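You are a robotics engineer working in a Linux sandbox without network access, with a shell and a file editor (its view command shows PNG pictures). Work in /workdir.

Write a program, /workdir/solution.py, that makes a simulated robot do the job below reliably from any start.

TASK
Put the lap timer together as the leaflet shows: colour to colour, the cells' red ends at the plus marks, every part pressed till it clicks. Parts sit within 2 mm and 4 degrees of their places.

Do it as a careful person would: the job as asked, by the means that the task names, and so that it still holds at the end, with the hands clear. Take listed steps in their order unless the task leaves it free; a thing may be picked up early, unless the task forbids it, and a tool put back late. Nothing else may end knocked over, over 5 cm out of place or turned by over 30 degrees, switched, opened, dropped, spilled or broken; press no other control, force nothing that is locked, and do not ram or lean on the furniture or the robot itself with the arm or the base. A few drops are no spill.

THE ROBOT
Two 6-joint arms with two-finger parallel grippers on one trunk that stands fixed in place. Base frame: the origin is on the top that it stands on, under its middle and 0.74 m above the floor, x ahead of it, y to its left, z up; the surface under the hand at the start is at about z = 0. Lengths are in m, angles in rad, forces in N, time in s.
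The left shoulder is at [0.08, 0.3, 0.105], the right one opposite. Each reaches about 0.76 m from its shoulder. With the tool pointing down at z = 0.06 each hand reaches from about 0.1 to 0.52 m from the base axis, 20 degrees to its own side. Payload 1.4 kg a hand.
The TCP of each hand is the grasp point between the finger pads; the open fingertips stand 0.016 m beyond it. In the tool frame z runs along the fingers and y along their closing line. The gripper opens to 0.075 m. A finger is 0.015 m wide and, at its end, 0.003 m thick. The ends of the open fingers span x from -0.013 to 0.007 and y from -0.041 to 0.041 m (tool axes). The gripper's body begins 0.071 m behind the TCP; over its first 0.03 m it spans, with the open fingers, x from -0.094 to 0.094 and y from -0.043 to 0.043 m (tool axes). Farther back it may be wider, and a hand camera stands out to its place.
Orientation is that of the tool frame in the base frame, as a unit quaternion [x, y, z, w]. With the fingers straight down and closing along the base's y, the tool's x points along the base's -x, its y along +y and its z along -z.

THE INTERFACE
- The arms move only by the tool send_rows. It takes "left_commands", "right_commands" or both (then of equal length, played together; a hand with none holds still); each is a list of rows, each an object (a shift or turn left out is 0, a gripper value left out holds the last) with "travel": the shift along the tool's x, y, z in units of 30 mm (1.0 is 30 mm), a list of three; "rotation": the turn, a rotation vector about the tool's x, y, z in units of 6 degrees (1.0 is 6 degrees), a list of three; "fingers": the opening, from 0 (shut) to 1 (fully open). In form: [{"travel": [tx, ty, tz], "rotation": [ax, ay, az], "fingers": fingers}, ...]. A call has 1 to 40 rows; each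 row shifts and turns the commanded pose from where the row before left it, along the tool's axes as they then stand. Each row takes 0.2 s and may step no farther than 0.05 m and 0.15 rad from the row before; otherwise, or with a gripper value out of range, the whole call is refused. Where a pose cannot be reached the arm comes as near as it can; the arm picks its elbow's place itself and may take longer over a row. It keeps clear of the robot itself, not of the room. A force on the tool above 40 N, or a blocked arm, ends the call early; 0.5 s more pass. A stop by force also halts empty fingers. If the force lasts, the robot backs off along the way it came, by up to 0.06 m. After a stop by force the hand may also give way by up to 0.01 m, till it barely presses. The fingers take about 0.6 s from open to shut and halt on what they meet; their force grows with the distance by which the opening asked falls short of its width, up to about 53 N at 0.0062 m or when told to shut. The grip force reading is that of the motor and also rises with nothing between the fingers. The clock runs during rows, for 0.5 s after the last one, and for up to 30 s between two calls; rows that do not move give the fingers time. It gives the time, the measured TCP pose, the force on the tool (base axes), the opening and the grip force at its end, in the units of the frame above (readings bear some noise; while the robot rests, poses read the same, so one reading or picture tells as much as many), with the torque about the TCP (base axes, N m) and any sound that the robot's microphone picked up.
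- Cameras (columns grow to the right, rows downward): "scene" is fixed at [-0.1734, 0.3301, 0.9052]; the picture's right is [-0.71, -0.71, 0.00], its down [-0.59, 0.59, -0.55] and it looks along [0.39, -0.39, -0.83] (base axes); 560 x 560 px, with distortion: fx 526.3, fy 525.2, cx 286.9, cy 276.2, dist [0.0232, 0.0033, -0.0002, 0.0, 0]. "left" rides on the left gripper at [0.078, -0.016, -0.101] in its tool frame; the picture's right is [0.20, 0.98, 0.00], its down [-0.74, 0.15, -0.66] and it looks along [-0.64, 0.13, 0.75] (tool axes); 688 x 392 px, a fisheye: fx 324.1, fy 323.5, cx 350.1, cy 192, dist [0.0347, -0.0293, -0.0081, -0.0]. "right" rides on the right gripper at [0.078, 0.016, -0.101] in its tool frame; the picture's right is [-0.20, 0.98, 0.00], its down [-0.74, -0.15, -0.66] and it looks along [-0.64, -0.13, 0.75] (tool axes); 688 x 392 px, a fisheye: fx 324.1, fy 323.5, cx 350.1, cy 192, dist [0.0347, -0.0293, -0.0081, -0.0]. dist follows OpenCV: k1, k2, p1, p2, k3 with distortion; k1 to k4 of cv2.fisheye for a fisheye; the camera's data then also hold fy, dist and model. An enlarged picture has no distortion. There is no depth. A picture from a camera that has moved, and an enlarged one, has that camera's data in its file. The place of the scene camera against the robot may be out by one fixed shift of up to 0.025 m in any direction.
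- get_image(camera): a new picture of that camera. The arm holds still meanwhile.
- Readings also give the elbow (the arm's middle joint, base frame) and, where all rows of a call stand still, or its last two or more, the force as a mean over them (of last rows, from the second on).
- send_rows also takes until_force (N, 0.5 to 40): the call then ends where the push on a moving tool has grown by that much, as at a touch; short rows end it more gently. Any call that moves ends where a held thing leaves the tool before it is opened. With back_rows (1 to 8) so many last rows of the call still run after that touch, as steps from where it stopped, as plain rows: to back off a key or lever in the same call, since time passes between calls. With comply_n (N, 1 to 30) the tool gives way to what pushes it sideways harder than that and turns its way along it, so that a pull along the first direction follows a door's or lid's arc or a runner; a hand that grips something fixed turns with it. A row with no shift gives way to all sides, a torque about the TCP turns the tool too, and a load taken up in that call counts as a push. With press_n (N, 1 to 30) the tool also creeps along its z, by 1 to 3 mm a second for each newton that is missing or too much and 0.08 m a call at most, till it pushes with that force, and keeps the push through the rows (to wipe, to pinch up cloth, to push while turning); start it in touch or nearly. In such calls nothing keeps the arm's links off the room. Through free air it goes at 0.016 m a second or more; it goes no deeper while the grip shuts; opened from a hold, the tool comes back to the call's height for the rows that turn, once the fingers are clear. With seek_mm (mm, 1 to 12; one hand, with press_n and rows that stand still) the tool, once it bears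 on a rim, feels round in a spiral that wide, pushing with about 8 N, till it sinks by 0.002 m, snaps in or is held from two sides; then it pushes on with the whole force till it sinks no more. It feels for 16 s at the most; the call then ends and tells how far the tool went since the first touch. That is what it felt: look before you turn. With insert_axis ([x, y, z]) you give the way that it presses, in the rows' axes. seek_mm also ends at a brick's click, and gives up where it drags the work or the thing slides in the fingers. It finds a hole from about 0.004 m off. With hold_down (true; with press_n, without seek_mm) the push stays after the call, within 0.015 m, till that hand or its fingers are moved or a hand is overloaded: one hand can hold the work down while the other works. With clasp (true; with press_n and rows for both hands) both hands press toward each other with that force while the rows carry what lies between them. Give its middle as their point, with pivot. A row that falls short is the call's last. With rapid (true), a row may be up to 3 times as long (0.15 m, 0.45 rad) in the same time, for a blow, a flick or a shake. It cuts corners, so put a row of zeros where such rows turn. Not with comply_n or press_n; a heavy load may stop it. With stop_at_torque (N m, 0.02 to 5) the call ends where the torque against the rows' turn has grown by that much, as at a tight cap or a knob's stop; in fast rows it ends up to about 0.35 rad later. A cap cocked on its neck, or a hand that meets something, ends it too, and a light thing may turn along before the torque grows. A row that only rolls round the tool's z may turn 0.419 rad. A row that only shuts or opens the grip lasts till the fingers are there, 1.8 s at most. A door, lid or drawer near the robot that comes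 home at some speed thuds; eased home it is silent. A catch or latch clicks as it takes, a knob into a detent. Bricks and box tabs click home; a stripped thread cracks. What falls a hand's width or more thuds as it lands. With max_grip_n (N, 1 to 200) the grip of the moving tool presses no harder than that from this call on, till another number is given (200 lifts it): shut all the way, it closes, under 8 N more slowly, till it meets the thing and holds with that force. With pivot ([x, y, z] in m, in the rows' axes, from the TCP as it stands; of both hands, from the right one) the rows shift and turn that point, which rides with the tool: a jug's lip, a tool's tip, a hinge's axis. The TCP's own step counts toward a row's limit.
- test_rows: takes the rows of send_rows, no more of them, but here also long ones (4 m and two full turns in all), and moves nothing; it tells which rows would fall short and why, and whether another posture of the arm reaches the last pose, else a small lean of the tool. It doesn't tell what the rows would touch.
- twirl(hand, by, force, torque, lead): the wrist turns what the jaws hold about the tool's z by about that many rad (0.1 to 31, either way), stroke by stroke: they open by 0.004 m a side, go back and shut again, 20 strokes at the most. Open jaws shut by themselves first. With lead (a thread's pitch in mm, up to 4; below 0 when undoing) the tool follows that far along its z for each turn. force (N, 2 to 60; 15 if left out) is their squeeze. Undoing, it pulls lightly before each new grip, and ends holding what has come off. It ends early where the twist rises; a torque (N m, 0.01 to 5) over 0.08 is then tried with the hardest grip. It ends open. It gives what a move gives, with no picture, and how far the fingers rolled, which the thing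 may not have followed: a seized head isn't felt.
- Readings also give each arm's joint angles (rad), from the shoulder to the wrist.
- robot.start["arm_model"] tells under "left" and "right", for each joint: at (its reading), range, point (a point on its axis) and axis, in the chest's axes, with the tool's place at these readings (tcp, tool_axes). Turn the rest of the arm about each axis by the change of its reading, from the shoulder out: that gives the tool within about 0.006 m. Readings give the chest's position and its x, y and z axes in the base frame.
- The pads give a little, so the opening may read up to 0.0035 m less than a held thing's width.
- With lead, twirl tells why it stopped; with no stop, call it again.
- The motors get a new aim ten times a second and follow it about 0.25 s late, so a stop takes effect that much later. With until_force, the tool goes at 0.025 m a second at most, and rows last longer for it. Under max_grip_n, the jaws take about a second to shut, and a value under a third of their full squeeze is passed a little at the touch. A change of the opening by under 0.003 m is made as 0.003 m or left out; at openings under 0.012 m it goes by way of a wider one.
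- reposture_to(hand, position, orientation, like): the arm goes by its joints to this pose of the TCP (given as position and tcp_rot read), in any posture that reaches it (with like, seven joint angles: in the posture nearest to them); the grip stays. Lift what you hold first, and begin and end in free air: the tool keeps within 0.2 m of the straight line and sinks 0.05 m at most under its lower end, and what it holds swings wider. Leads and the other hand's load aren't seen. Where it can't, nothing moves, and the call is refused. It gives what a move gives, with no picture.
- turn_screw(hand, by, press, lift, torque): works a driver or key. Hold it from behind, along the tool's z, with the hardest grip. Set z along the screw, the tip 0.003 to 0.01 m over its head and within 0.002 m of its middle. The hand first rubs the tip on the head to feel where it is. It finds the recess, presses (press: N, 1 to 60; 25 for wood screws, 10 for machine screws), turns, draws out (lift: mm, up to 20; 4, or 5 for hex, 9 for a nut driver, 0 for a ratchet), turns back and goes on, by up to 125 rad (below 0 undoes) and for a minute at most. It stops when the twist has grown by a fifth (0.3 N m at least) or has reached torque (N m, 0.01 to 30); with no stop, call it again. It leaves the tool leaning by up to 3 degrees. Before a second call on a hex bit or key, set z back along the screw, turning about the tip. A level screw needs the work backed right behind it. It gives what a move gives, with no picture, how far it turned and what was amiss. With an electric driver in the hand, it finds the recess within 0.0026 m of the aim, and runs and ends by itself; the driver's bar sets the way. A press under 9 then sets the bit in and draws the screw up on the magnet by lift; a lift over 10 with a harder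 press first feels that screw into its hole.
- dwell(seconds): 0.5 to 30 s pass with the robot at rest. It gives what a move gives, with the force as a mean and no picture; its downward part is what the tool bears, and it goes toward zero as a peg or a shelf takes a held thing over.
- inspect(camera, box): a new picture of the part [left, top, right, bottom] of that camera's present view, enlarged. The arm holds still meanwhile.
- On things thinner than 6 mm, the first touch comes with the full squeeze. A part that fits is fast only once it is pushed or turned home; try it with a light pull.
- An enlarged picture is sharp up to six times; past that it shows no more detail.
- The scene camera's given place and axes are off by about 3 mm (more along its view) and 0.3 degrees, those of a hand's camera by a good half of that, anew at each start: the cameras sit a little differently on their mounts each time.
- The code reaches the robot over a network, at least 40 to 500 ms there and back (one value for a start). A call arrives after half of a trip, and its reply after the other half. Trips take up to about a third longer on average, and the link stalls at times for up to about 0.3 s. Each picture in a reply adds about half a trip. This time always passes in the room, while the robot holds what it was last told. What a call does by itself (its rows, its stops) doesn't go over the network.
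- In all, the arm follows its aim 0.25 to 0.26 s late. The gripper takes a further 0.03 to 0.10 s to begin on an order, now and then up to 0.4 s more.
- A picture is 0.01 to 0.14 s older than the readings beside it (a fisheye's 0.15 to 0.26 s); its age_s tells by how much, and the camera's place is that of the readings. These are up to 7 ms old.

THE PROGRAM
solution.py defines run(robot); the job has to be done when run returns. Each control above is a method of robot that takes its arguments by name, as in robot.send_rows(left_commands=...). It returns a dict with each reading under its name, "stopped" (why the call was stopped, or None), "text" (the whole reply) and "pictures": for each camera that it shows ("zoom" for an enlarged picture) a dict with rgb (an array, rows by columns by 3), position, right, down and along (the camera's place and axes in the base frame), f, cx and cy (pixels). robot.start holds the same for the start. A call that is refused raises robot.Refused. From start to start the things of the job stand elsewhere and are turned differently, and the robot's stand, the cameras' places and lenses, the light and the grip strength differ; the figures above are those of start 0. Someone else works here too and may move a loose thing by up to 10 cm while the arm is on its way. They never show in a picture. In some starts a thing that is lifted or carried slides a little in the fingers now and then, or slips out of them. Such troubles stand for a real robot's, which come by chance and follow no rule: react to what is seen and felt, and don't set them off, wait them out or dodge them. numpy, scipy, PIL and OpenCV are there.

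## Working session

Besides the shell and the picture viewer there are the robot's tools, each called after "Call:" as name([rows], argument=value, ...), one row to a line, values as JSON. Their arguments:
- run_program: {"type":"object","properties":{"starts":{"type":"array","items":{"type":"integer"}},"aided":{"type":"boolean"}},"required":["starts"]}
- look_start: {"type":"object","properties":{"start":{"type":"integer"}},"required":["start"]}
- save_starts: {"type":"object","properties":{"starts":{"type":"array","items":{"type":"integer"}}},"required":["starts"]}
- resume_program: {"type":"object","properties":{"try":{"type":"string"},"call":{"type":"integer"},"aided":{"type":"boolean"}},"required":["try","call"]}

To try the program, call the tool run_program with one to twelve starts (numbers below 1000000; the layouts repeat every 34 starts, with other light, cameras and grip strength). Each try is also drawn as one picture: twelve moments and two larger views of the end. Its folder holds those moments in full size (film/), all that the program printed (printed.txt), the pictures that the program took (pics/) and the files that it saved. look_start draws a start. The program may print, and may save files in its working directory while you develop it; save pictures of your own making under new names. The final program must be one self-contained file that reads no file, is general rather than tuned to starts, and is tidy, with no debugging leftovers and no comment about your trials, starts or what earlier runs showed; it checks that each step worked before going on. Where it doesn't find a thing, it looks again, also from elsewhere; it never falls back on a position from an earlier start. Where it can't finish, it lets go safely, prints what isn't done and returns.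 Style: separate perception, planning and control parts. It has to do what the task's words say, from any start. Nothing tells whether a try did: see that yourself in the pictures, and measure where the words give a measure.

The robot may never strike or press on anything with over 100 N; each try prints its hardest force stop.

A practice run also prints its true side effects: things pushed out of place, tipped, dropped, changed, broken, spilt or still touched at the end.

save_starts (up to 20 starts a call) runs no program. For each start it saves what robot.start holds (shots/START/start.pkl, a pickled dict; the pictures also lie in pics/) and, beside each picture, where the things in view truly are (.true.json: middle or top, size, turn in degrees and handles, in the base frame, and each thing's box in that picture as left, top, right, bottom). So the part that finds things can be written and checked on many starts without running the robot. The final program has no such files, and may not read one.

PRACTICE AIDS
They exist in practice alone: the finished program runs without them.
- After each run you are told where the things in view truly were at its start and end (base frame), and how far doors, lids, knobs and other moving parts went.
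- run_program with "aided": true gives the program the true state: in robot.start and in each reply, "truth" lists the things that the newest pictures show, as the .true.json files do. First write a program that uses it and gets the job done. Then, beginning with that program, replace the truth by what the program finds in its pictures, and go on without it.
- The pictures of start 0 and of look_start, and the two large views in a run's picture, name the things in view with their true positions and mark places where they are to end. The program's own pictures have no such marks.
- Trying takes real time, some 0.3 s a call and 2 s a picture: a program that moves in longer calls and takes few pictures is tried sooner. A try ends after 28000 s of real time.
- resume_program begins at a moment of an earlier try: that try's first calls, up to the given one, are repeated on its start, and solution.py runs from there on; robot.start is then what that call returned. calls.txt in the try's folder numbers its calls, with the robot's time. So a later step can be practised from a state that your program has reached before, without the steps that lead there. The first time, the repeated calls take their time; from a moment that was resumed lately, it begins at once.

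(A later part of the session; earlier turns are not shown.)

```bash
cd /workdir; ls; ls src dev runs; wc -l src/* dev/*.py
```

```text
dev
mont.py
pics
runs
shots
solution.py
src
start0
t2.py
tru.py
tru.txt
v
dev:
__pycache__
bshapes.py
c1.py
cal.pkl
eng.py
f1.py
f2.py
f3.py
f4.py
g1.py
geo.py
lib0.py
p1.py
p2.py
parts.pkl
pshapes.py
r1.py
util.py
v8.py

runs:
003_start1
004_start9
005_start1
005_start9
006_start0
006_start1
006_start11
006_start12
006_start2
006_start3
006_start4
006_start9
007_start12
007_start19
007_start2
007_start9
008_start12
008_start15
008_start23
008_start9
009_start15
009_start9
010_start9
011_start12
011_start20

src:
a_geometry.py
b_things.py
c_arms.py
d_vision.py
  277 src/a_geometry.py
  160 src/b_things.py
  108 src/c_arms.py
  249 src/d_vision.py
   19 dev/bshapes.py
   13 dev/c1.py
   26 dev/eng.py
   11 dev/f1.py
   17 dev/f2.py
   11 dev/f3.py
   42 dev/f4.py
   19 dev/g1.py
   30 dev/geo.py
   83 dev/lib0.py
   42 dev/p1.py
   26 dev/p2.py
   22 dev/pshapes.py
   13 dev/r1.py
   26 dev/util.py
    9 dev/v8.py
 1203 total
```

```bash
cd /workdir; cat src/a_geometry.py src/b_things.py
```

```text
import itertools

import cv2
import numpy as np
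from scipy.spatial import ConvexHull
from scipy.spatial.transform import Rotation

cv2.setNumThreads(1)

MM = 1e-3
DEG = np.pi / 180
X, Y, Z = np.eye(3)


# ======================================================================================
# Geometry: poses are 4 x 4 matrices, lengths are in m unless a name or note says mm
# ======================================================================================

def turn(vector):
    return cv2.Rodrigues(np.asarray(vector, float))[0]


def turn_vector(rotation):
    return Rotation.from_matrix(rotation[:3, :3]).as_rotvec()


def pose_of(rotation=np.eye(3), position=(0, 0, 0)):
    pose = np.eye(4)
    pose[:3, :3], pose[:3, 3] = rotation, position
    return pose


def shift(vector):
    return pose_of(position=vector)


def spin(vector):
    return pose_of(turn(vector))


def inverse(poses):
    result = np.zeros(np.shape(poses))
    result[..., :3, :3] = np.swapaxes(poses[..., :3, :3], -1, -2)
    result[..., :3, 3:] = -result[..., :3, :3] @ poses[..., :3, 3:]
    result[..., 3, 3] = 1
    return result


def carry(poses, points):
    """Points (one, or an array of them) as placed by a pose or by each of many poses."""
    points = np.asarray(points, float)
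    origin = poses[..., :3, 3] if points.ndim == 1 else poses[..., None, :3, 3]
    return points @ np.swapaxes(poses[..., :3, :3], -1, -2) + origin


def spins(axis, angles):
    """Poses that turn by each of these angles about the x (0), y (1) or z (2) axis."""
    poses = np.zeros(np.shape(angles) + (4, 4)) + np.eye(4)
    i, j = (axis + 1) % 3, (axis + 2) % 3
    poses[..., i, i] = poses[..., j, j] = np.cos(angles)
    poses[..., j, i] = np.sin(angles)
    poses[..., i, j] = -poses[..., j, i]
    return poses


def raised(poses, height):
    return shift(height * Z) @ poses


def evenly(count):
    return np.arange(count) * 2 * np.pi / count


def unit(vectors):
    vectors = np.asarray(vectors, float)
    return vectors / np.maximum(np.linalg.norm(vectors, axis=-1, keepdims=True), 1e-12)


def length(vector):
    return float(np.linalg.norm(vector))


def nudged(pose, twist):
    """The pose shifted by twist[:3] and turned about its own origin by twist[3:] (outer axes)."""
    return pose_of(turn(twist[3:]) @ pose[:3, :3], pose[:3, 3] + twist[:3])


def difference(pose, reference):
    """The twist that takes the reference to the pose."""
    return np.r_[pose[:3, 3] - reference[:3, 3], turn_vector(pose[:3, :3] @ reference[:3, :3].T)]


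def turn_between(a, b):
    """The least turn, as a vector, that takes direction a to direction b."""
    axis = np.cross(a, b)
    return unit(axis) * np.arctan2(length(axis), np.dot(a, b))


def angle_between(a, b):
    return length(turn_between(a, b))


def frame_from(z_axis, x_hint):
    z_axis = unit(z_axis)
    y_axis = unit(np.cross(z_axis, x_hint))
    return np.stack([np.cross(y_axis, z_axis), y_axis, z_axis], -1)


def between(start, end, share):
    return nudged(start, share * difference(end, start))


def gaps_to_segment(points, start, end):
    """Distances from points to a segment; all three may be arrays of matching shape."""
    span, offset = end - start, points - start
    along = np.clip(np.sum(offset * span, -1) / np.maximum(np.sum(span * span, -1), 1e-12), 0, 1)
    return np.linalg.norm(offset - along[..., None] * span, axis=-1)


def heading(vector):
    return float(np.arctan2(vector[1], vector[0]))


def wrapped(angle):
    return (angle + np.pi) % (2 * np.pi) - np.pi


# name: hue and half its spread (degrees), least and most saturation, least and most brightness
COLOURS = {
    "red": (0, 13, 0.45, 2.0, 0.12, 2.0),
    "orange": (22, 9, 0.66, 2.0, 0.15, 2.0),
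    "yellow": (51, 14, 0.56, 2.0, 0.12, 2.0),
    "green": (130, 28, 0.35, 2.0, 0.08, 2.0),
    "blue": (214, 18, 0.45, 2.0, 0.10, 2.0),
    "purple": (268, 22, 0.30, 2.0, 0.12, 2.0),
    "navy": (218, 25, 0.25, 2.0, 0.04, 2.0),
    "brass": (42, 14, 0.55, 2.0, 0.08, 2.0),
    "board": (140, 50, 0.08, 2.0, -1.0, 2.0),
    "black": (0, 999, -1.0, 2.0, -1.0, 0.36),
    "white": (0, 999, -1.0, 0.25, 0.25, 2.0),
    "grey": (0, 999, -1.0, 0.26, 0.12, 2.0),
    "wood": (33, 10, 0.26, 0.60, 0.15, 2.0),
    "steel": (0, 999, -1.0, 2.0, -1.0, 2.0),
    "any": (0, 999, -1.0, 2.0, -1.0, 2.0),
}
COLOUR_INDEX = {name: i for i, name in enumerate(COLOURS)}
COLOUR_TABLE = np.array(list(COLOURS.values()), np.float32)
BLACK, GREY, WOOD, STEEL, ANY = (COLOUR_INDEX[name] for name in ("black", "grey", "wood", "steel", "any"))


class Solid:
    """A convex piece of one colour. Its edges are sought in pictures only if it is `traced`."""

    def __init__(self, colour, points, traced=True, bevel=0.0, creases=False):
        self.colour, self.traced, self.bevel, self.creases = colour, traced, bevel * MM, creases
        self.points = np.asarray(points, float) * MM
        self.profile = None
        hull = ConvexHull(self.points)
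        self.planes = hull.equations[np.unique(hull.equations.round(6), axis=0, return_index=True)[1]]
        self.edges = []
        for face, neighbours in enumerate(hull.neighbors):
            for corner, other in enumerate(neighbours):
                normals = hull.equations[[face, other], :3]
                if face < other and normals[0] @ normals[1] < 0.999:
                    self.edges.append([*self.points[np.delete(hull.simplices[face], corner)], *normals])


def block(colour, xs, ys, zs, **options):
    """A box between these bounds (mm)."""
    return Solid(colour, list(itertools.product(xs, ys, zs)), **options)


def rod(colour, radii, zs, at=(0, 0), **options):
    """A cylinder or cone along z (mm)."""
    radii = np.broadcast_to(radii, 2)
    solid = Solid(colour, [(at[0] + 1.01 * r * np.cos(a), at[1] + 1.01 * r * np.sin(a), z)
                           for r, z in zip(radii, zs) for a in evenly(16)], **options)
    solid.profile, solid.edges = np.r_[at, radii, zs] * MM, []
    return solid


class Shape:
    """A rigid thing made of solids."""

    def __init__(self, solids):
        self.solids = solids
        self.points = np.vstack([s.points for s in solids])
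        self.middle = (self.points.min(0) + self.points.max(0)) / 2
        self.radius = float(np.linalg.norm(self.points - self.middle, axis=1).max())
        self.planes = np.vstack([s.planes for s in solids])
        self.starts = np.cumsum([0] + [len(s.planes) for s in solids[:-1]])
        self.colours = np.array([COLOUR_INDEX[s.colour] for s in solids])
        owned = [(i, e) for i, s in enumerate(solids) if s.traced for e in s.edges]
        self.edge_owner = np.array([i for i, _ in owned], int)
        self.edges = np.array([e for _, e in owned]).reshape(-1, 4, 3)

    def cast(self, eye, rays):
        """Distance to the first solid along each ray from the eye, and which solid that is."""
        depth, which = np.full(len(rays), np.inf), np.full(len(rays), -1)
        offset = self.middle - eye
        near = np.linalg.norm(np.cross(unit(rays), offset), axis=1) < self.radius
        if near.any():
            slope = (self.planes[:, :3] @ rays[near].T).astype(np.float32)
            slope[slope == 0] = 1e-9
            t = -(self.planes[:, :3] @ eye + self.planes[:, 3]).astype(np.float32)[:, None] / slope
            enter = np.maximum.reduceat(np.where(slope < 0, t, -np.inf), self.starts)
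            leave = np.minimum.reduceat(np.where(slope > 0, t, np.inf), self.starts)
            enter[(enter >= leave) | (enter <= 0)] = np.inf
            depth[near], which[near] = enter.min(0), enter.argmin(0)
        return depth, np.where(np.isfinite(depth), which, -1)

    def tints(self, pose, eye, rays, depth, which):
        """The colours that rays meet. Steel is grey where it mirrors the room above, else of any colour."""
        colours = self.colours[which]
        for index in np.flatnonzero(self.colours == STEEL):
            hit, planes = which == index, self.solids[index].planes
            spots = carry(inverse(pose), eye + rays[hit] * depth[hit, None])
            normals = planes[np.argmax(spots @ planes[:, :3].T + planes[:, 3], axis=1), :3] @ pose[:3, :3].T
            rising = rays[hit, 2] - 2 * np.sum(rays[hit] * normals, 1) * normals[:, 2]
            colours[hit] = np.where(rising > 0.15, GREY, ANY)
        return colours

    def contour(self, eye, spacing):
        """Points on the edges that may show from the eye, their directions, owners and crease flags."""
        found = []
        if len(self.edges):
            a, b, n1, n2 = self.edges.transpose(1, 0, 2)
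            facing = (np.sum(n1 * (eye - a), 1) > 0).astype(int) + (np.sum(n2 * (eye - a), 1) > 0)
            wanted = np.array([s.creases for s in self.solids])[self.edge_owner]
            keep = (facing == 1) | ((facing == 2) & wanted)
            seen = np.linalg.norm(np.cross(b - a, unit(a - eye)), axis=1)
            counts = np.where(keep, np.round(seen / spacing), 0).astype(int)
            e = np.repeat(np.arange(len(a)), counts)
            along = (np.arange(len(e)) - (np.cumsum(counts) - counts)[e] + 1) / (counts[e] + 1)
            points, tangents = a[e] + along[:, None] * (b - a)[e], unit(b - a)[e]
            outward = (n1 + n2)[e]
            graze = unit(np.cross(tangents, points - eye))
            graze *= np.sign(np.sum(graze * outward, 1))[:, None]
            graze = np.where((facing[e] == 1)[:, None], graze, unit(outward))
            bevel = np.array([s.bevel for s in self.solids])[self.edge_owner[e], None]
            found.append((points + bevel * (graze - outward), tangents, self.edge_owner[e], facing[e] == 2))
        for index, solid in enumerate(self.solids):
            if solid.traced and solid.profile is not None:
                points, tangents = rod_contour(solid, eye, spacing)
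                found.append((points, tangents, np.full(len(points), index), np.zeros(len(points), bool)))
        return [np.concatenate(column) for column in zip(*found)]


def rod_contour(solid, eye, spacing):
    """The two flanks of a rod and the parts of its rims that border its outline."""
    x, y, r0, r1, z0, z1 = solid.profile
    local = eye - (x, y, 0)
    taper = (r1 - r0) / (z1 - z0)
    reach = r0 + taper * (local[2] - z0)
    points, tangents = [np.zeros((0, 3))], [np.zeros((0, 3))]
    if abs(reach) < length(local[:2]):
        for side in (-1, 1):
            a = heading(local) + side * np.arccos(reach / length(local[:2]))
            radial = np.array([np.cos(a), np.sin(a), 0])
            ends = np.array([r0 * radial + z0 * Z, r1 * radial + z1 * Z])
            count = int(round(length(np.cross(ends[1] - ends[0], unit(local))) / spacing))
            points.append(ends[0] + np.outer(np.arange(1, count + 1) / (count + 1), ends[1] - ends[0]))
            tangents.append(np.tile(unit(ends[1] - ends[0]), (count, 1)))
    for r, z, cap in ((r0, z0, -Z), (r1, z1, Z)):
        a = evenly(max(8, int(2 * np.pi * r / spacing)))
        radial = np.column_stack([np.cos(a), np.sin(a), 0 * a])
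        rim, tangent = r * radial + z * Z, np.cross(Z, radial)
        graze = unit(np.cross(tangent, rim - local))
        graze *= np.sign(np.sum(graze * (radial + cap), 1))[:, None]
        keep = (radial @ local > reach) != ((local[2] - z) * cap[2] > 0)
        if solid.creases:
            keep |= radial @ local > reach
        points.append((rim + solid.bevel * (graze - radial - cap))[keep])
        tangents.append(tangent[keep])
    return np.vstack(points) + (x, y, 0), np.vstack(tangents)


# ======================================================================================
# The things of the job (mm). The timer's axes: x along it from red to blue, y from the
# cells toward the receivers, z up. A part's own axes are the timer's when it is seated.
# ======================================================================================

SOCKET_X = {"red": -72, "yellow": -24, "green": 24, "blue": 72}
HOLDER_X = (-62, 62)
PLATE, FLOOR, RIM, LID_HEIGHT = 10.0, 13.0, 19.3, 30.0
FAR_ROW, NEAR_ROW, PIN_ROW, SHAFT_ROW = 34, -34, 42, -28


def timer_base():
    def mark(colour, x, half_x, half_y):
        return block(colour, (x - half_x, x + half_x), (-54.2 - half_y, -54.2 + half_y), (FLOOR, FLOOR + 0.1))

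    solids = [block("black", (-105, 105), (-66, 66), (0, PLATE), bevel=2),
              block("board", (-101.4, 101.4), (-62.4, 62.4), (PLATE, FLOOR)),
              block("white", (-17.4, 17.4), (NEAR_ROW - 21.4, NEAR_ROW + 21.4), (FLOOR, RIM))]
    for colour, x in SOCKET_X.items():
        solids.append(block(colour, (x - 14.4, x + 14.4), (FAR_ROW - 20.4, FAR_ROW + 20.4), (FLOOR, RIM)))
    for x in HOLDER_X:
        solids += [mark("red", x + 26, 5.2, 1.3), mark("red", x + 26, 1.3, 5.2), mark("white", x - 26, 5.2, 1.3),
                   block("black", (x - 36, x + 36), (NEAR_ROW - 9.6, NEAR_ROW + 9.6), (FLOOR, FLOOR + 1))]
        for end in (-1, 1):
            solids.append(block("black", (x + 33 * end, x + 36 * end), (NEAR_ROW - 12.2, NEAR_ROW + 12.2),
                                (FLOOR, 27.8)))
            solids += [block("black", (x + 22 * end, x + 33 * end), (NEAR_ROW + 9.6 * k, NEAR_ROW + 12.2 * k),
                             (FLOOR, 23.9)) for k in (-1, 1)]
    return Shape(solids)


def leaflet_stand():
    def sheet(colour, half_width, low, high, front, back, **options):
        up, behind = np.array([0, 0.5, 0.866]), np.array([0, 0.866, -0.5])
        return Solid(colour, [(x, -96.5, 2) + s * up + t * behind for x in (-half_width, half_width)
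                              for s in (low, high) for t in (front, back)], **options)

    return Shape([sheet("white", 210, 0, 304, 0, 3), sheet("any", 204, 6, 298, -0.1, 0, traced=False),
                  block("grey", (-210, 210), (-94, 96.5), (0, 2), traced=False)])


BASE, LEAFLET = timer_base(), leaflet_stand()
PEG_BLOCK = Shape([block("wood", (-105, 105), (-20, 20), (0, 8), creases=True),
                   *(rod("wood", 3, (8, 22), (x, 0)) for x in SOCKET_X.values())])
CELL_REST = Shape([block("wood", (-40, 40), (-46, 46), (0, 8), creases=True)])

PINCH = np.array([2, 0, 10]) * MM  # the point of the tool that is brought to a part's grip point


class Grip:
    """The tool's pose in a part's axes, the width that it spans, and whether it may seat the part."""

    def __init__(self, pose, width, seats):
        self.pose, self.width, self.seats = pose, width, seats


def grips(closing, point, width, leans, seats=False):
    """Grips across one axis; they come from the part's top, leaning about that axis by these degrees."""
    found = []
    for lean, flip in itertools.product(leans, (1, -1)):
        along = turn(lean * DEG * closing) @ -Z
        rotation = frame_from(along, np.cross(flip * closing, along))
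        found.append(Grip(pose_of(rotation, np.array(point) * MM - rotation @ PINCH), width * MM, seats))
    return found


class Kind:
    """A sort of part: its shape, tell-tale colours, ways to lie (its upward axis) and grips.

    It may be set down in the first `placings` ways, and let go up to `topple` degrees short of them.
    `entry` is how far above its seat it first meets the timer (mm)."""

    def __init__(self, name, solids, keys, ups, grips, entry, placings=1, topple=0, round=False):
        self.name, self.shape, self.keys, self.grips = name, Shape(solids), keys, grips
        self.entry, self.placings, self.topple, self.round = entry * MM, placings, topple, round
        self.rests = [self.lying(unit(up)) for up in ups]

    def lying(self, up):
        """The pose in which it rests on the table with this axis upward and its middle over the origin."""
        rotation = turn(turn_between(up, Z) if up[2] > -0.999 else np.pi * X)
        middle = rotation @ self.shape.middle
        return pose_of(rotation, (-middle[0], -middle[1], -(self.shape.points @ rotation[2]).min()))


ALL_ROUND, FROM_ABOVE = range(-170, 181, 10), range(-20, 21, 10)


def receiver(colour):
    solids = [block(colour, (-11, 11), (-17, 17), (0, 22), bevel=1, creases=True),
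              rod("brass", 3, (22, 42), (0, 8), bevel=2), rod("brass", 4, (22, 24), (0, 8), traced=False),
              block("any", (-7, 7), (-14, -1), (22, 22.1), traced=False)]
    return Kind(f"{colour} receiver", solids, [colour], [Z, X, -X, Y, -Y],
                grips(X, (0, 0, 15), 22, FROM_ABOVE, True) + grips(Y, (0, 0, 15), 34, FROM_ABOVE, True)
                + grips(Y, (0, 0, 11), 34, ALL_ROUND) + grips(X, (0, 0, 11), 22, ALL_ROUND),
                entry=RIM - FLOOR, placings=3, topple=20)


def aerial(colour):
    solids = [rod("black", 6.9, (0, 16), bevel=0.3), rod(colour, 6.9, (16, 22)), rod("black", (6.9, 4.8), (22, 29)),
              rod("black", 4.8, (29, 48)), rod(colour, (5.5, 9), (48, 51)), rod(colour, 9, (51, 66), bevel=2.5)]
    return Kind(f"{colour} aerial", solids, [colour], [X + 0.04 * Z, Z, -Z],
                grips(Y, (0, 0, 57), 18, range(0, 71, 5), True) + grips(Y, (0, 0, 57), 18, range(80, 181, 10))
                + grips(Y, (0, 0, 14), 14, range(70, 131, 10)), entry=14, round=True)


def lid():
    top = LID_HEIGHT
    solids = [block("grey", (-105, 105), (-66, 66), (0, top), bevel=1, creases=True),
              block("black", (-31.6, 31.6), (-6.6, 6.6), (top, 47.8), bevel=2),
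              rod("any", 4, (top, top + 0.15), (0, SHAFT_ROW))]
    for colour, x in SOCKET_X.items():
        solids += [rod(colour, 12.75, (top, top + 0.05), (x, PIN_ROW)), rod("grey", 8, (top, top + 0.1), (x, PIN_ROW)),
                   rod("any", 4, (top, top + 0.15), (x, PIN_ROW))]
    solids += [block("any", (x - 32, x + 32), (-58, -22), (top, top + 0.1), traced=False) for x in (-64, 64)]
    return Kind("lid", solids, [], [Z], grips(Y, (0, 0, 40), 13, range(-30, 31, 10), True), entry=20)


RECEIVERS = {colour: receiver(colour) for colour in SOCKET_X}
AERIALS = {colour: aerial(colour) for colour in SOCKET_X}
LID = lid()
CELL = Kind("cell", [rod("purple", 9.05, (-32.5, 21.2), bevel=0.8), rod("red", 9.05, (21.2, 32), bevel=0.8)],
            ["purple"], [X, Z, -Z],
            [grip for z in (0, -9, 9) for grip in grips(Y, (0, 0, z), 18, range(60, 121, 10), True)]
            + [grip for z in (-22, 22) for grip in grips(Y, (0, 0, z), 18, range(0, 181, 15))],
            entry=14, topple=20, round=True)
PROCESSOR = Kind("processor",
                 [block("steel", (-13.7, 13.7), (-17.7, 17.7), (2, 18.6), bevel=0.6, creases=True),
                  block("navy", (-14, 14), (-18, 18), (0, 2), bevel=0.2),
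                  rod("steel", 3, (20.8, 40), (0, 6), traced=False), rod("black", 4.2, (18.6, 20.8), (0, 6))],
                 ["grey", "navy"], [Z, X, -X, Y, -Y],
                 grips(X, (0, 0, 14.5), 28, FROM_ABOVE, True) + grips(Y, (0, 0, 14.5), 36, FROM_ABOVE, True)
                 + grips(Y, (0, 0, 11), 36, ALL_ROUND) + grips(X, (0, 0, 11), 28, ALL_ROUND),
                 entry=RIM - FLOOR, placings=3, topple=20)
KNOB = Kind("knob", [rod("orange", 11, (0, 15.8), bevel=1.2, creases=True),
                     rod("black", 3.4, (-0.1, 0), traced=False)],
            ["orange"], [Z, X, -Z], grips(Y, (0, 0, 10), 22, range(0, 31, 10), True)
            + grips(Y, (0, 0, 8), 22, range(40, 181, 10)), entry=12, placings=2, topple=20, round=True)
SMALL_KINDS = [CELL, KNOB, *RECEIVERS.values(), *AERIALS.values(), PROCESSOR]


class Part:
    """One part of the timer: its seat in the timer's axes, and what is known of its whereabouts."""

    def __init__(self, kind, x, y, z, rotation=np.eye(3)):
        self.kind, self.seat = kind, pose_of(rotation, np.array([x, y, z]) * MM)
        self.pose = None
        self.state = "loose"  # then "held", "placed" (on its seat but not yet home) and "seated"


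def leaflet_steps():
    """The leaflet's steps in their order; each is a list of parts."""
    deck = PLATE + LID_HEIGHT + 1
    return [[Part(RECEIVERS[colour], x, FAR_ROW, FLOOR) for colour, x in SOCKET_X.items()],
            [Part(CELL, x, NEAR_ROW, FLOOR + 10, turn(Y * np.pi / 2)) for x in HOLDER_X],
            [Part(PROCESSOR, 0, NEAR_ROW, FLOOR)],
            [Part(LID, 0, 0, PLATE)],
            [Part(AERIALS[colour], x, PIN_ROW, deck) for colour, x in SOCKET_X.items()],
            [Part(KNOB, 0, SHAFT_ROW, deck)]]
```

```bash
cd /workdir; cat src/c_arms.py src/d_vision.py
```

```text
# ======================================================================================
# The robot's own build
# ======================================================================================

MIRROR = {"left": -1, "right": 1}
UPPER_ARM, FOREARM, WRIST, FOREARM_BEND = 0.264, 0.2522, 0.0739, -0.2403
SHOULDER, WRIST_TO_TCP = np.array([0.02, 0, 0.105]), np.array([0.044, 0, 0.1664])
LOWEST = np.array([-2.583, -1.536, 0.035, -1.536, 0.035, -2.059])
HIGHEST = np.array([3.019, 2.059, 3.054, 1.536, 3.107, 2.059])
RESTING = np.array([0, -0.8, 1.5, 0.6, np.pi / 2, 0])
FULL_OPENING = 0.075


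def foot_of(side):
    return np.array([0.06, -0.3 * MIRROR[side], 0])


def chain(side, joints):
    """In the axes of the arm's foot: shoulder, elbow, forearm's end and wrist, and the tool's pose."""
    q = np.moveaxis(joints, -1, 0)
    mirror, swing = MIRROR[side], spins(2, MIRROR[side] * q[0])
    slopes = np.stack([q[1], q[1] + q[2] + FOREARM_BEND, q[1] + q[2] + q[3]], -1)
    steps = np.stack([np.sin(slopes), 0 * slopes, np.cos(slopes)], -1) * [[UPPER_ARM], [FOREARM], [WRIST]]
    knuckles = SHOULDER + np.concatenate([0 * steps[..., :1, :], np.cumsum(steps, -2)], -2)
    knuckles = knuckles @ np.swapaxes(swing[..., :3, :3], -1, -2)
    tool = swing @ spins(1, slopes[..., 2]) @ spins(0, mirror * (q[4] - np.pi / 2)) @ spins(2, mirror * q[5])
    tool[..., :3, 3] = knuckles[..., 3, :] + tool[..., :3, :3] @ WRIST_TO_TCP
    return knuckles, tool


def unchain(side, tools):
    """The joint angles for tool poses given in the axes of the arm's foot; NaN where out of reach."""
    wrist = carry(tools, -WRIST_TO_TCP)
    swing = np.arctan2(wrist[..., 1], wrist[..., 0])
    local = spins(2, -swing) @ tools
    slope = np.arctan2(local[..., 0, 2], local[..., 2, 2]) % (2 * np.pi)
    out = np.hypot(wrist[..., 0], wrist[..., 1]) - SHOULDER[0] - WRIST * np.sin(slope)
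    up = wrist[..., 2] - SHOULDER[2] - WRIST * np.cos(slope)
    cosine = (out ** 2 + up ** 2 - UPPER_ARM ** 2 - FOREARM ** 2) / (2 * UPPER_ARM * FOREARM)
    bend = np.where(np.abs(cosine) < 1, np.arccos(np.clip(cosine, -1, 1)), np.nan)
    lift = np.arctan2(out, up) - np.arctan2(FOREARM * np.sin(bend), UPPER_ARM + FOREARM * cosine)
    mirror, elbow = MIRROR[side], bend - FOREARM_BEND
    return np.stack([mirror * swing, lift, elbow, slope - lift - elbow,
                     np.pi / 2 - mirror * np.arcsin(np.clip(local[..., 1, 2], -1, 1)),
                     mirror * np.arctan2(local[..., 1, 0], local[..., 1, 1])], -1)


class Build:
    """An arm as it truly stands: the pose of its foot, and by how much its joints' readings are off."""

    def __init__(self, side, foot, offsets):
        self.side, self.foot, self.offsets = side, foot, offsets

    def joints(self, tools):
        return unchain(self.side, inverse(self.foot) @ tools)

    def tool(self, joints):
        return self.foot @ chain(self.side, joints)[1]

    def knuckles(self, joints):
        return carry(self.foot, chain(self.side, joints)[0])

    def true_pose(self, reading):
        return self.tool(unchain(self.side, shift(-foot_of(self.side)) @ reading) + self.offsets)

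    def reading(self, tools):
        return shift(foot_of(self.side)) @ chain(self.side, self.joints(tools) - self.offsets)[1]

    def slack(self, joints):
        """How far the joints are from the nearest end of their ranges; negative when out of reach."""
        low, high = LOWEST + np.maximum(self.offsets, 0), HIGHEST + np.minimum(self.offsets, 0)
        room = np.minimum(joints - low, high - joints)
        room[..., 2] -= 0.3
        return np.nan_to_num(room.min(-1), nan=-1.0)


def gripper_shape(opening):
    """The fingers as their own camera sees them."""
    half = opening / MM / 2
    outline = [(7.3, 16.3, 3.3), (-3.3, 16.3, 3.3), (8.5, -8, 8.5), (-25, -8, 8.5)]
    root = [(8.5, -8, 8.5), (-25, -8, 8.5), (10, -56, 26), (-70, -56, 26)]
    solids = [Solid("any", [(x, side * (half + k * thick), z) for x, z, thick in piece for k in (0, 1)], traced=False)
              for side in (-1, 1) for piece in (outline, root)]
    reach = max(43, half + 26)
    return Shape(solids + [block("any", (-96, 10), (-reach, reach), (-90, -54), traced=False)])


def bar(start, end, radius):
    """A shape and its pose that stand for a round bar between two points."""
    axis = end - start
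    return (Shape([rod("any", radius / MM, (-radius / MM, (length(axis) + radius) / MM), traced=False)]),
            pose_of(frame_from(axis, X + 0.3 * Y), start))


def arm_bars(build, joints):
    """The arm's links as bars: start, end and radius."""
    shoulder, elbow, forearm_end, wrist = build.knuckles(joints)
    tool = build.tool(joints)
    return [(shoulder, elbow, 0.045), (elbow, forearm_end, 0.05), (forearm_end, wrist, 0.055),
            (wrist, carry(tool, (-0.044, 0, -0.07)), 0.05)]


POST = (np.array([0, 0, 0.06]), np.array([-0.13, 0, 0.47]), 0.025)
STANDS = [(Shape([rod("any", 48, (0, 36), traced=False), rod("any", 36, (36, 80), traced=False)]), np.eye(4))]
STANDS += [(Shape([block("any", (-37, 37), (-102, 102), (0, 4), traced=False), rod("any", 40, (4, 100), traced=False)]),
            shift(foot_of(side))) for side in MIRROR]




# ======================================================================================
# Perception: pictures, and the fitting of shapes to them
# ======================================================================================

WOOD = np.array([1.0, 0.815, 0.59], np.float32)


def likeness(hsv, colour):
    """How well (0 to 1) HSV values agree with a colour, given as an index or an array of them."""
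    hue, spread, low_s, high_s, low_v, high_v = np.moveaxis(COLOUR_TABLE[colour], -1, 0)
    h, s, v = np.moveaxis(hsv, -1, 0)
    margin = np.minimum.reduce([(spread - np.abs((h - hue + 180) % 360 - 180)) / 8,
                                (s - low_s) / 0.14, (high_s - s) / 0.14, (v - low_v) / 0.08, (high_v - v) / 0.2])
    return np.clip(0.5 + margin, 0, 1)


def white_balance(rgb):
    """Channel gains that give the table's wood its usual colour."""
    pixels = rgb[::3, ::3].astype(np.float32) / 255
    h, s, v = np.moveaxis(cv2.cvtColor(pixels, cv2.COLOR_RGB2HSV), -1, 0)
    wood = (h > 20) & (h < 48) & (s > 0.22) & (s < 0.62) & (v > 0.25) & (v < 0.95)
    if wood.sum() < 500:
        return np.ones(3, np.float32)
    gains = WOOD / np.median(pixels[wood] / v[wood, None], axis=0)
    return (gains / gains.mean()).astype(np.float32)


class View:
    """An undistorted picture, the pose of its camera and the things known to stand in the way."""

    def __init__(self, picture, camera, gains, blockers=()):
        self.rgb = picture["rgb"].astype(np.float32) * (gains / 255)
        self.f, self.centre = picture["f"], np.array([picture["cx"], picture["cy"]])
        self.size = np.array(self.rgb.shape[1::-1])
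        self.camera, self.blockers = camera, list(blockers)
        self._blurred = {}

    @property
    def eye(self):
        return self.camera[:3, 3]

    def blurred(self, sigma):
        if sigma not in self._blurred:
            self._blurred[sigma] = cv2.GaussianBlur(self.rgb, (0, 0), sigma)
        return self._blurred[sigma]

    def hsv(self):
        if "hsv" not in self._blurred:
            self._blurred["hsv"] = cv2.cvtColor(self.blurred(1.0), cv2.COLOR_RGB2HSV)
        return self._blurred["hsv"]

    def mask(self, colour):
        return likeness(self.hsv(), COLOUR_INDEX[colour])

    def project(self, points):
        local = (np.asarray(points) - self.eye) @ self.camera[:3, :3]
        return local[..., :2] / np.maximum(local[..., 2:], 1e-3) * self.f + self.centre

    def rays(self, pixels):
        flat = (np.asarray(pixels, float) - self.centre) / self.f
        return unit(np.concatenate([flat, np.ones_like(flat[..., :1])], -1) @ self.camera[:3, :3].T)

    def on_level(self, pixels, height):
        rays = self.rays(pixels)
        return self.eye + rays * ((height - self.eye[2]) / np.minimum(rays[..., 2:], -1e-3))

    def shows(self, pixels, margin=0):
        return np.all((pixels >= margin) & (pixels <= self.size - 1 - margin), axis=-1)

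    def scale(self, point):
        """Pixels per metre at a point."""
        return self.f / max((point - self.eye) @ self.camera[:3, 2], 0.02)

    def first_hit(self, things, rays):
        """Depth, thing number and solid number of what each ray meets first."""
        depth, thing, solid = np.full(len(rays), np.inf), np.full(len(rays), -1), np.full(len(rays), -1)
        for number, (shape, pose) in enumerate(things):
            d, s = shape.cast(carry(inverse(pose), self.eye), rays @ pose[:3, :3])
            closer = d < depth
            depth[closer], thing[closer], solid[closer] = d[closer], number, s[closer]
        return depth, thing, solid


class Outline:
    """The edges of a shape that a view should show, with the colours expected on both sides."""

    def __init__(self, view, shape, pose, others=(), count=260):
        self.view = view
        scale = view.scale(carry(pose, shape.middle))
        spacing = max(3.0, 14 * min(shape.radius * scale, 450) / count) / scale
        points, tangents, owner, crease = shape.contour(carry(inverse(pose), view.eye), spacing)
        self.points, self.tangents = points, tangents
        pixels, normals = self.place(pose)
        framed = view.shows(pixels, 4)
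        self.expected = len(points)
        self.keep(framed)
        pixels, normals, owner, crease = pixels[framed], normals[framed], owner[framed], crease[framed]
        things = [(shape, pose), *others, *view.blockers]
        distance = np.linalg.norm(carry(pose, self.points) - view.eye, axis=1)
        bevel = np.array([s.bevel for s in shape.solids])[owner]
        step = (np.maximum(1.5, (0.25 * MM + 0.45 * bevel) * view.f / distance))[:, None] * normals
        depth, thing, solid = (a.reshape(2, -1) for a in
                               view.first_hit(things, view.rays(np.vstack([pixels - step, pixels + step]))))
        colours = np.full(thing.shape, ANY)
        for number, (other, _) in enumerate(things):
            colours[thing == number] = other.colours[solid[thing == number]]
        own = (thing == 0) & (solid == owner)
        covered = (~own & (depth < distance - 1.5 * MM - 6 * np.linalg.norm(step, axis=1) * distance / view.f)).any(0)
        distinct = np.where(crease, own.all(0), own.any(0) & (colours[0] != colours[1]))
        self.colours, self.crease, self.owner = colours.T, crease, owner
        self.keep(distinct & ~covered, "colours", "crease", "owner")

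    def keep(self, chosen, *more):
        for name in ("points", "tangents", *more):
            setattr(self, name, getattr(self, name)[chosen])

    def place(self, pose):
        pixels = self.view.project(carry(pose, self.points))
        ahead = unit(self.view.project(carry(pose, self.points + 0.1 * MM * self.tangents)) - pixels)
        return pixels, ahead[:, ::-1] * (1, -1)

    def response(self, pixels, normals, offsets, stride):
        """How much the picture looks like the expected edge at these offsets along the normals."""
        image = self.view.blurred(0.8 * stride)
        spots = pixels[:, None] + offsets[None, :, None] * normals[:, None]
        sideways = 1.5 * stride * normals[:, None, ::-1] * (1, -1)
        profile = sum(cv2.remap(image, (spots + k * sideways).astype(np.float32), None, cv2.INTER_LINEAR,
                                borderMode=cv2.BORDER_REPLICATE) for k in (-1, 0, 1)) / 3
        hsv = cv2.cvtColor(profile, cv2.COLOR_RGB2HSV)
        tone = np.sqrt(profile + 0.02)
        slope = tone[:, 4:-2] - tone[:, 2:-4]
        slope = np.linalg.norm(slope - 0.6 * slope.mean(2, keepdims=True), axis=2)
        first, second = (likeness(hsv, self.colours[:, k, None]) for k in (0, 1))
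        agree = (0.05 + first[:, :-6]) * (0.05 + second[:, 6:])
        change = np.maximum(first[:, :-6] - first[:, 6:], second[:, 6:] - second[:, :-6])
        vague = self.crease | (COLOUR_TABLE[self.colours, 5] - COLOUR_TABLE[self.colours, 4] > 2.9).all(1)
        gate = agree * np.where(vague[:, None], 0.7, 0.25 + 0.75 * np.clip(change, 0, 1))
        return slope, gate

    def match(self, pose, reach):
        """For each edge point: the pixel of the best edge within reach, its normal and a weight."""
        pixels, normals = self.place(pose)
        stride = 1 if reach <= 10 else 2 if reach <= 24 else 4
        half = int(np.ceil(reach / stride)) + 1
        offsets = np.arange(-half - 3, half + 4) * float(stride)
        slope, gate = self.response(pixels, normals, offsets, stride)
        offsets = offsets[3:-3]
        peak = np.zeros(slope.shape, bool)
        peak[:, 1:-1] = (slope[:, 1:-1] >= slope[:, :-2]) & (slope[:, 1:-1] > slope[:, 2:])
        merit = np.where(peak, gate * slope / (slope + 0.03), 0)
        best = np.clip(np.argmax(merit * np.exp(-0.7 * (offsets / reach) ** 2), axis=1), 1, len(offsets) - 2)
        rows = np.arange(len(best))
        before, at, after = (slope[rows, best + k] for k in (-1, 0, 1))
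        fine = np.clip(0.5 * (before - after) / np.minimum(before - 2 * at + after, -1e-6), -0.5, 0.5)
        found = pixels + (offsets[best] + fine * stride)[:, None] * normals
        return found, normals, np.clip(merit[rows, best] / 0.4, 0, 1) ** 2

    def equations(self, pose, found, normals):
        """Misfits in pixels, and how they change with a twist of the pose."""
        view = self.view
        arms = self.points @ pose[:3, :3].T
        local = (arms + pose[:3, 3] - view.eye) @ view.camera[:3, :3]
        flat = local[:, :2] / local[:, 2:]
        gradient = np.column_stack([normals, -np.sum(normals * flat, 1)]) * (view.f / local[:, 2:])
        gradient = gradient @ view.camera[:3, :3].T
        misfit = np.sum(normals * (found - flat * view.f - view.centre), 1)
        return misfit, np.hstack([gradient, np.cross(arms, gradient)])


def stiffness(shifts, turns, axes=np.eye(3), about=np.zeros(3)):
    """Information matrix of a belief that is uncertain by these mm and degrees along the axes.

    The shifts hold for the point that lies `about` from the origin of the pose."""
    to_point = np.eye(6)
    to_point[:3, 3:] = np.cross(np.eye(3), about).T
    spread = np.r_[np.broadcast_to(shifts, 3) * MM, np.broadcast_to(turns, 3) * DEG]
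    root = (np.kron(np.eye(2), axes.T) / spread[:, None]) @ to_point
    return root.T @ root


class Fit:
    """A shape's pose, refined on the edges of one or more views from a guess and a prior belief."""

    def __init__(self, views, shape, guess, belief, reach=12, prior=None, others=(), count=260):
        prior = guess if prior is None else prior
        self.pose, self.quality, self.count = guess, 0.0, 0
        self.information, self.outlines = np.zeros((6, 6)), []
        reaches = [reach]
        while reaches[-1] > 3.1:
            reaches.append(max(3.0, reaches[-1] * 0.6))
        for stage, reach in enumerate(reaches + [3.0]):
            if stage % 2 == 0:
                self.outlines = [o for o in (Outline(v, shape, self.pose, others, count) for v in views)
                                 if len(o.points) > 5]
            if not self.outlines:
                self.quality, self.count = 0.0, 0
                return
            matches = [o.match(self.pose, reach) for o in self.outlines]
            trust = np.concatenate([m[2] * np.where(o.crease, 0.4, 1) for o, m in zip(self.outlines, matches)])
            for _ in range(3):
                parts = [o.equations(self.pose, *m[:2]) for o, m in zip(self.outlines, matches)]
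                misfit, jacobian = (np.concatenate(column) for column in zip(*parts))
                noise = max(1.0, reach / 3)
                weight = trust / (1 + (misfit / noise) ** 2) ** 2 / (2.5 * noise) ** 2
                self.information = jacobian.T @ (weight[:, None] * jacobian)
                pull = jacobian.T @ (weight * misfit) - belief @ difference(self.pose, prior)
                self.pose = nudged(self.pose, np.linalg.solve(self.information + belief, pull))
        self.misfit, self.trust = misfit, trust
        rim = ~np.concatenate([o.crease for o in self.outlines])
        self.count = int(rim.sum())
        self.quality = float(np.sum((np.sqrt(trust) / (1 + (misfit / 2) ** 4))[rim]) / max(self.count, 1))
        self.covariance = np.linalg.inv(self.information + belief)


VIVID = ("red", "orange", "yellow", "green", "blue", "purple")


def slide_onto(view, shape, pose, reach, others=(), choices=2):
    """Poses, shifted across the line of sight by up to `reach` pixels, at which the colours agree best."""
    outline = Outline(view, shape, pose, others, count=400)
    if len(outline.points) < 10:
        return [pose]
    pixels, normals = outline.place(pose)
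    cell, span = 4, int(reach / 4) + 1
    score = np.zeros((2 * span + 1, 2 * span + 1), np.float32)
    for colour in VIVID:
        side = (outline.colours == COLOUR_INDEX[colour]) @ np.array([-1, 1])
        if np.count_nonzero(side) < 3:
            continue
        mask = cv2.GaussianBlur(cv2.resize(view.mask(colour), None, fx=1 / cell, fy=1 / cell,
                                           interpolation=cv2.INTER_AREA), (0, 0), 1.2)
        template = np.zeros(mask.shape, np.float32)
        for sign, distance in ((1, 3), (-1, -9)):
            spots = ((pixels + side[:, None] * distance * normals)[side != 0] / cell).astype(int)
            np.add.at(template, tuple(np.clip(spots, 0, np.array(mask.shape[::-1]) - 1).T[::-1]), sign)
        score += cv2.matchTemplate(np.pad(mask, span), template, cv2.TM_CCORR)
    offsets = (np.indices(score.shape)[::-1] - span) * cell
    score *= np.exp(-0.3 * np.sum(offsets ** 2, 0) / reach ** 2)
    middle = carry(pose, outline.points.mean(0))
    poses = []
    for _ in range(choices):
        row, column = np.unravel_index(score.argmax(), score.shape)
        if score[row, column] <= 0:
            break
        poses.append(shift(view.camera[:3, :2] @ offsets[:, row, column] / view.scale(middle)) @ pose)
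        score[max(row - 5, 0):row + 6, max(column - 5, 0):column + 6] = 0
    return poses or [pose]
```

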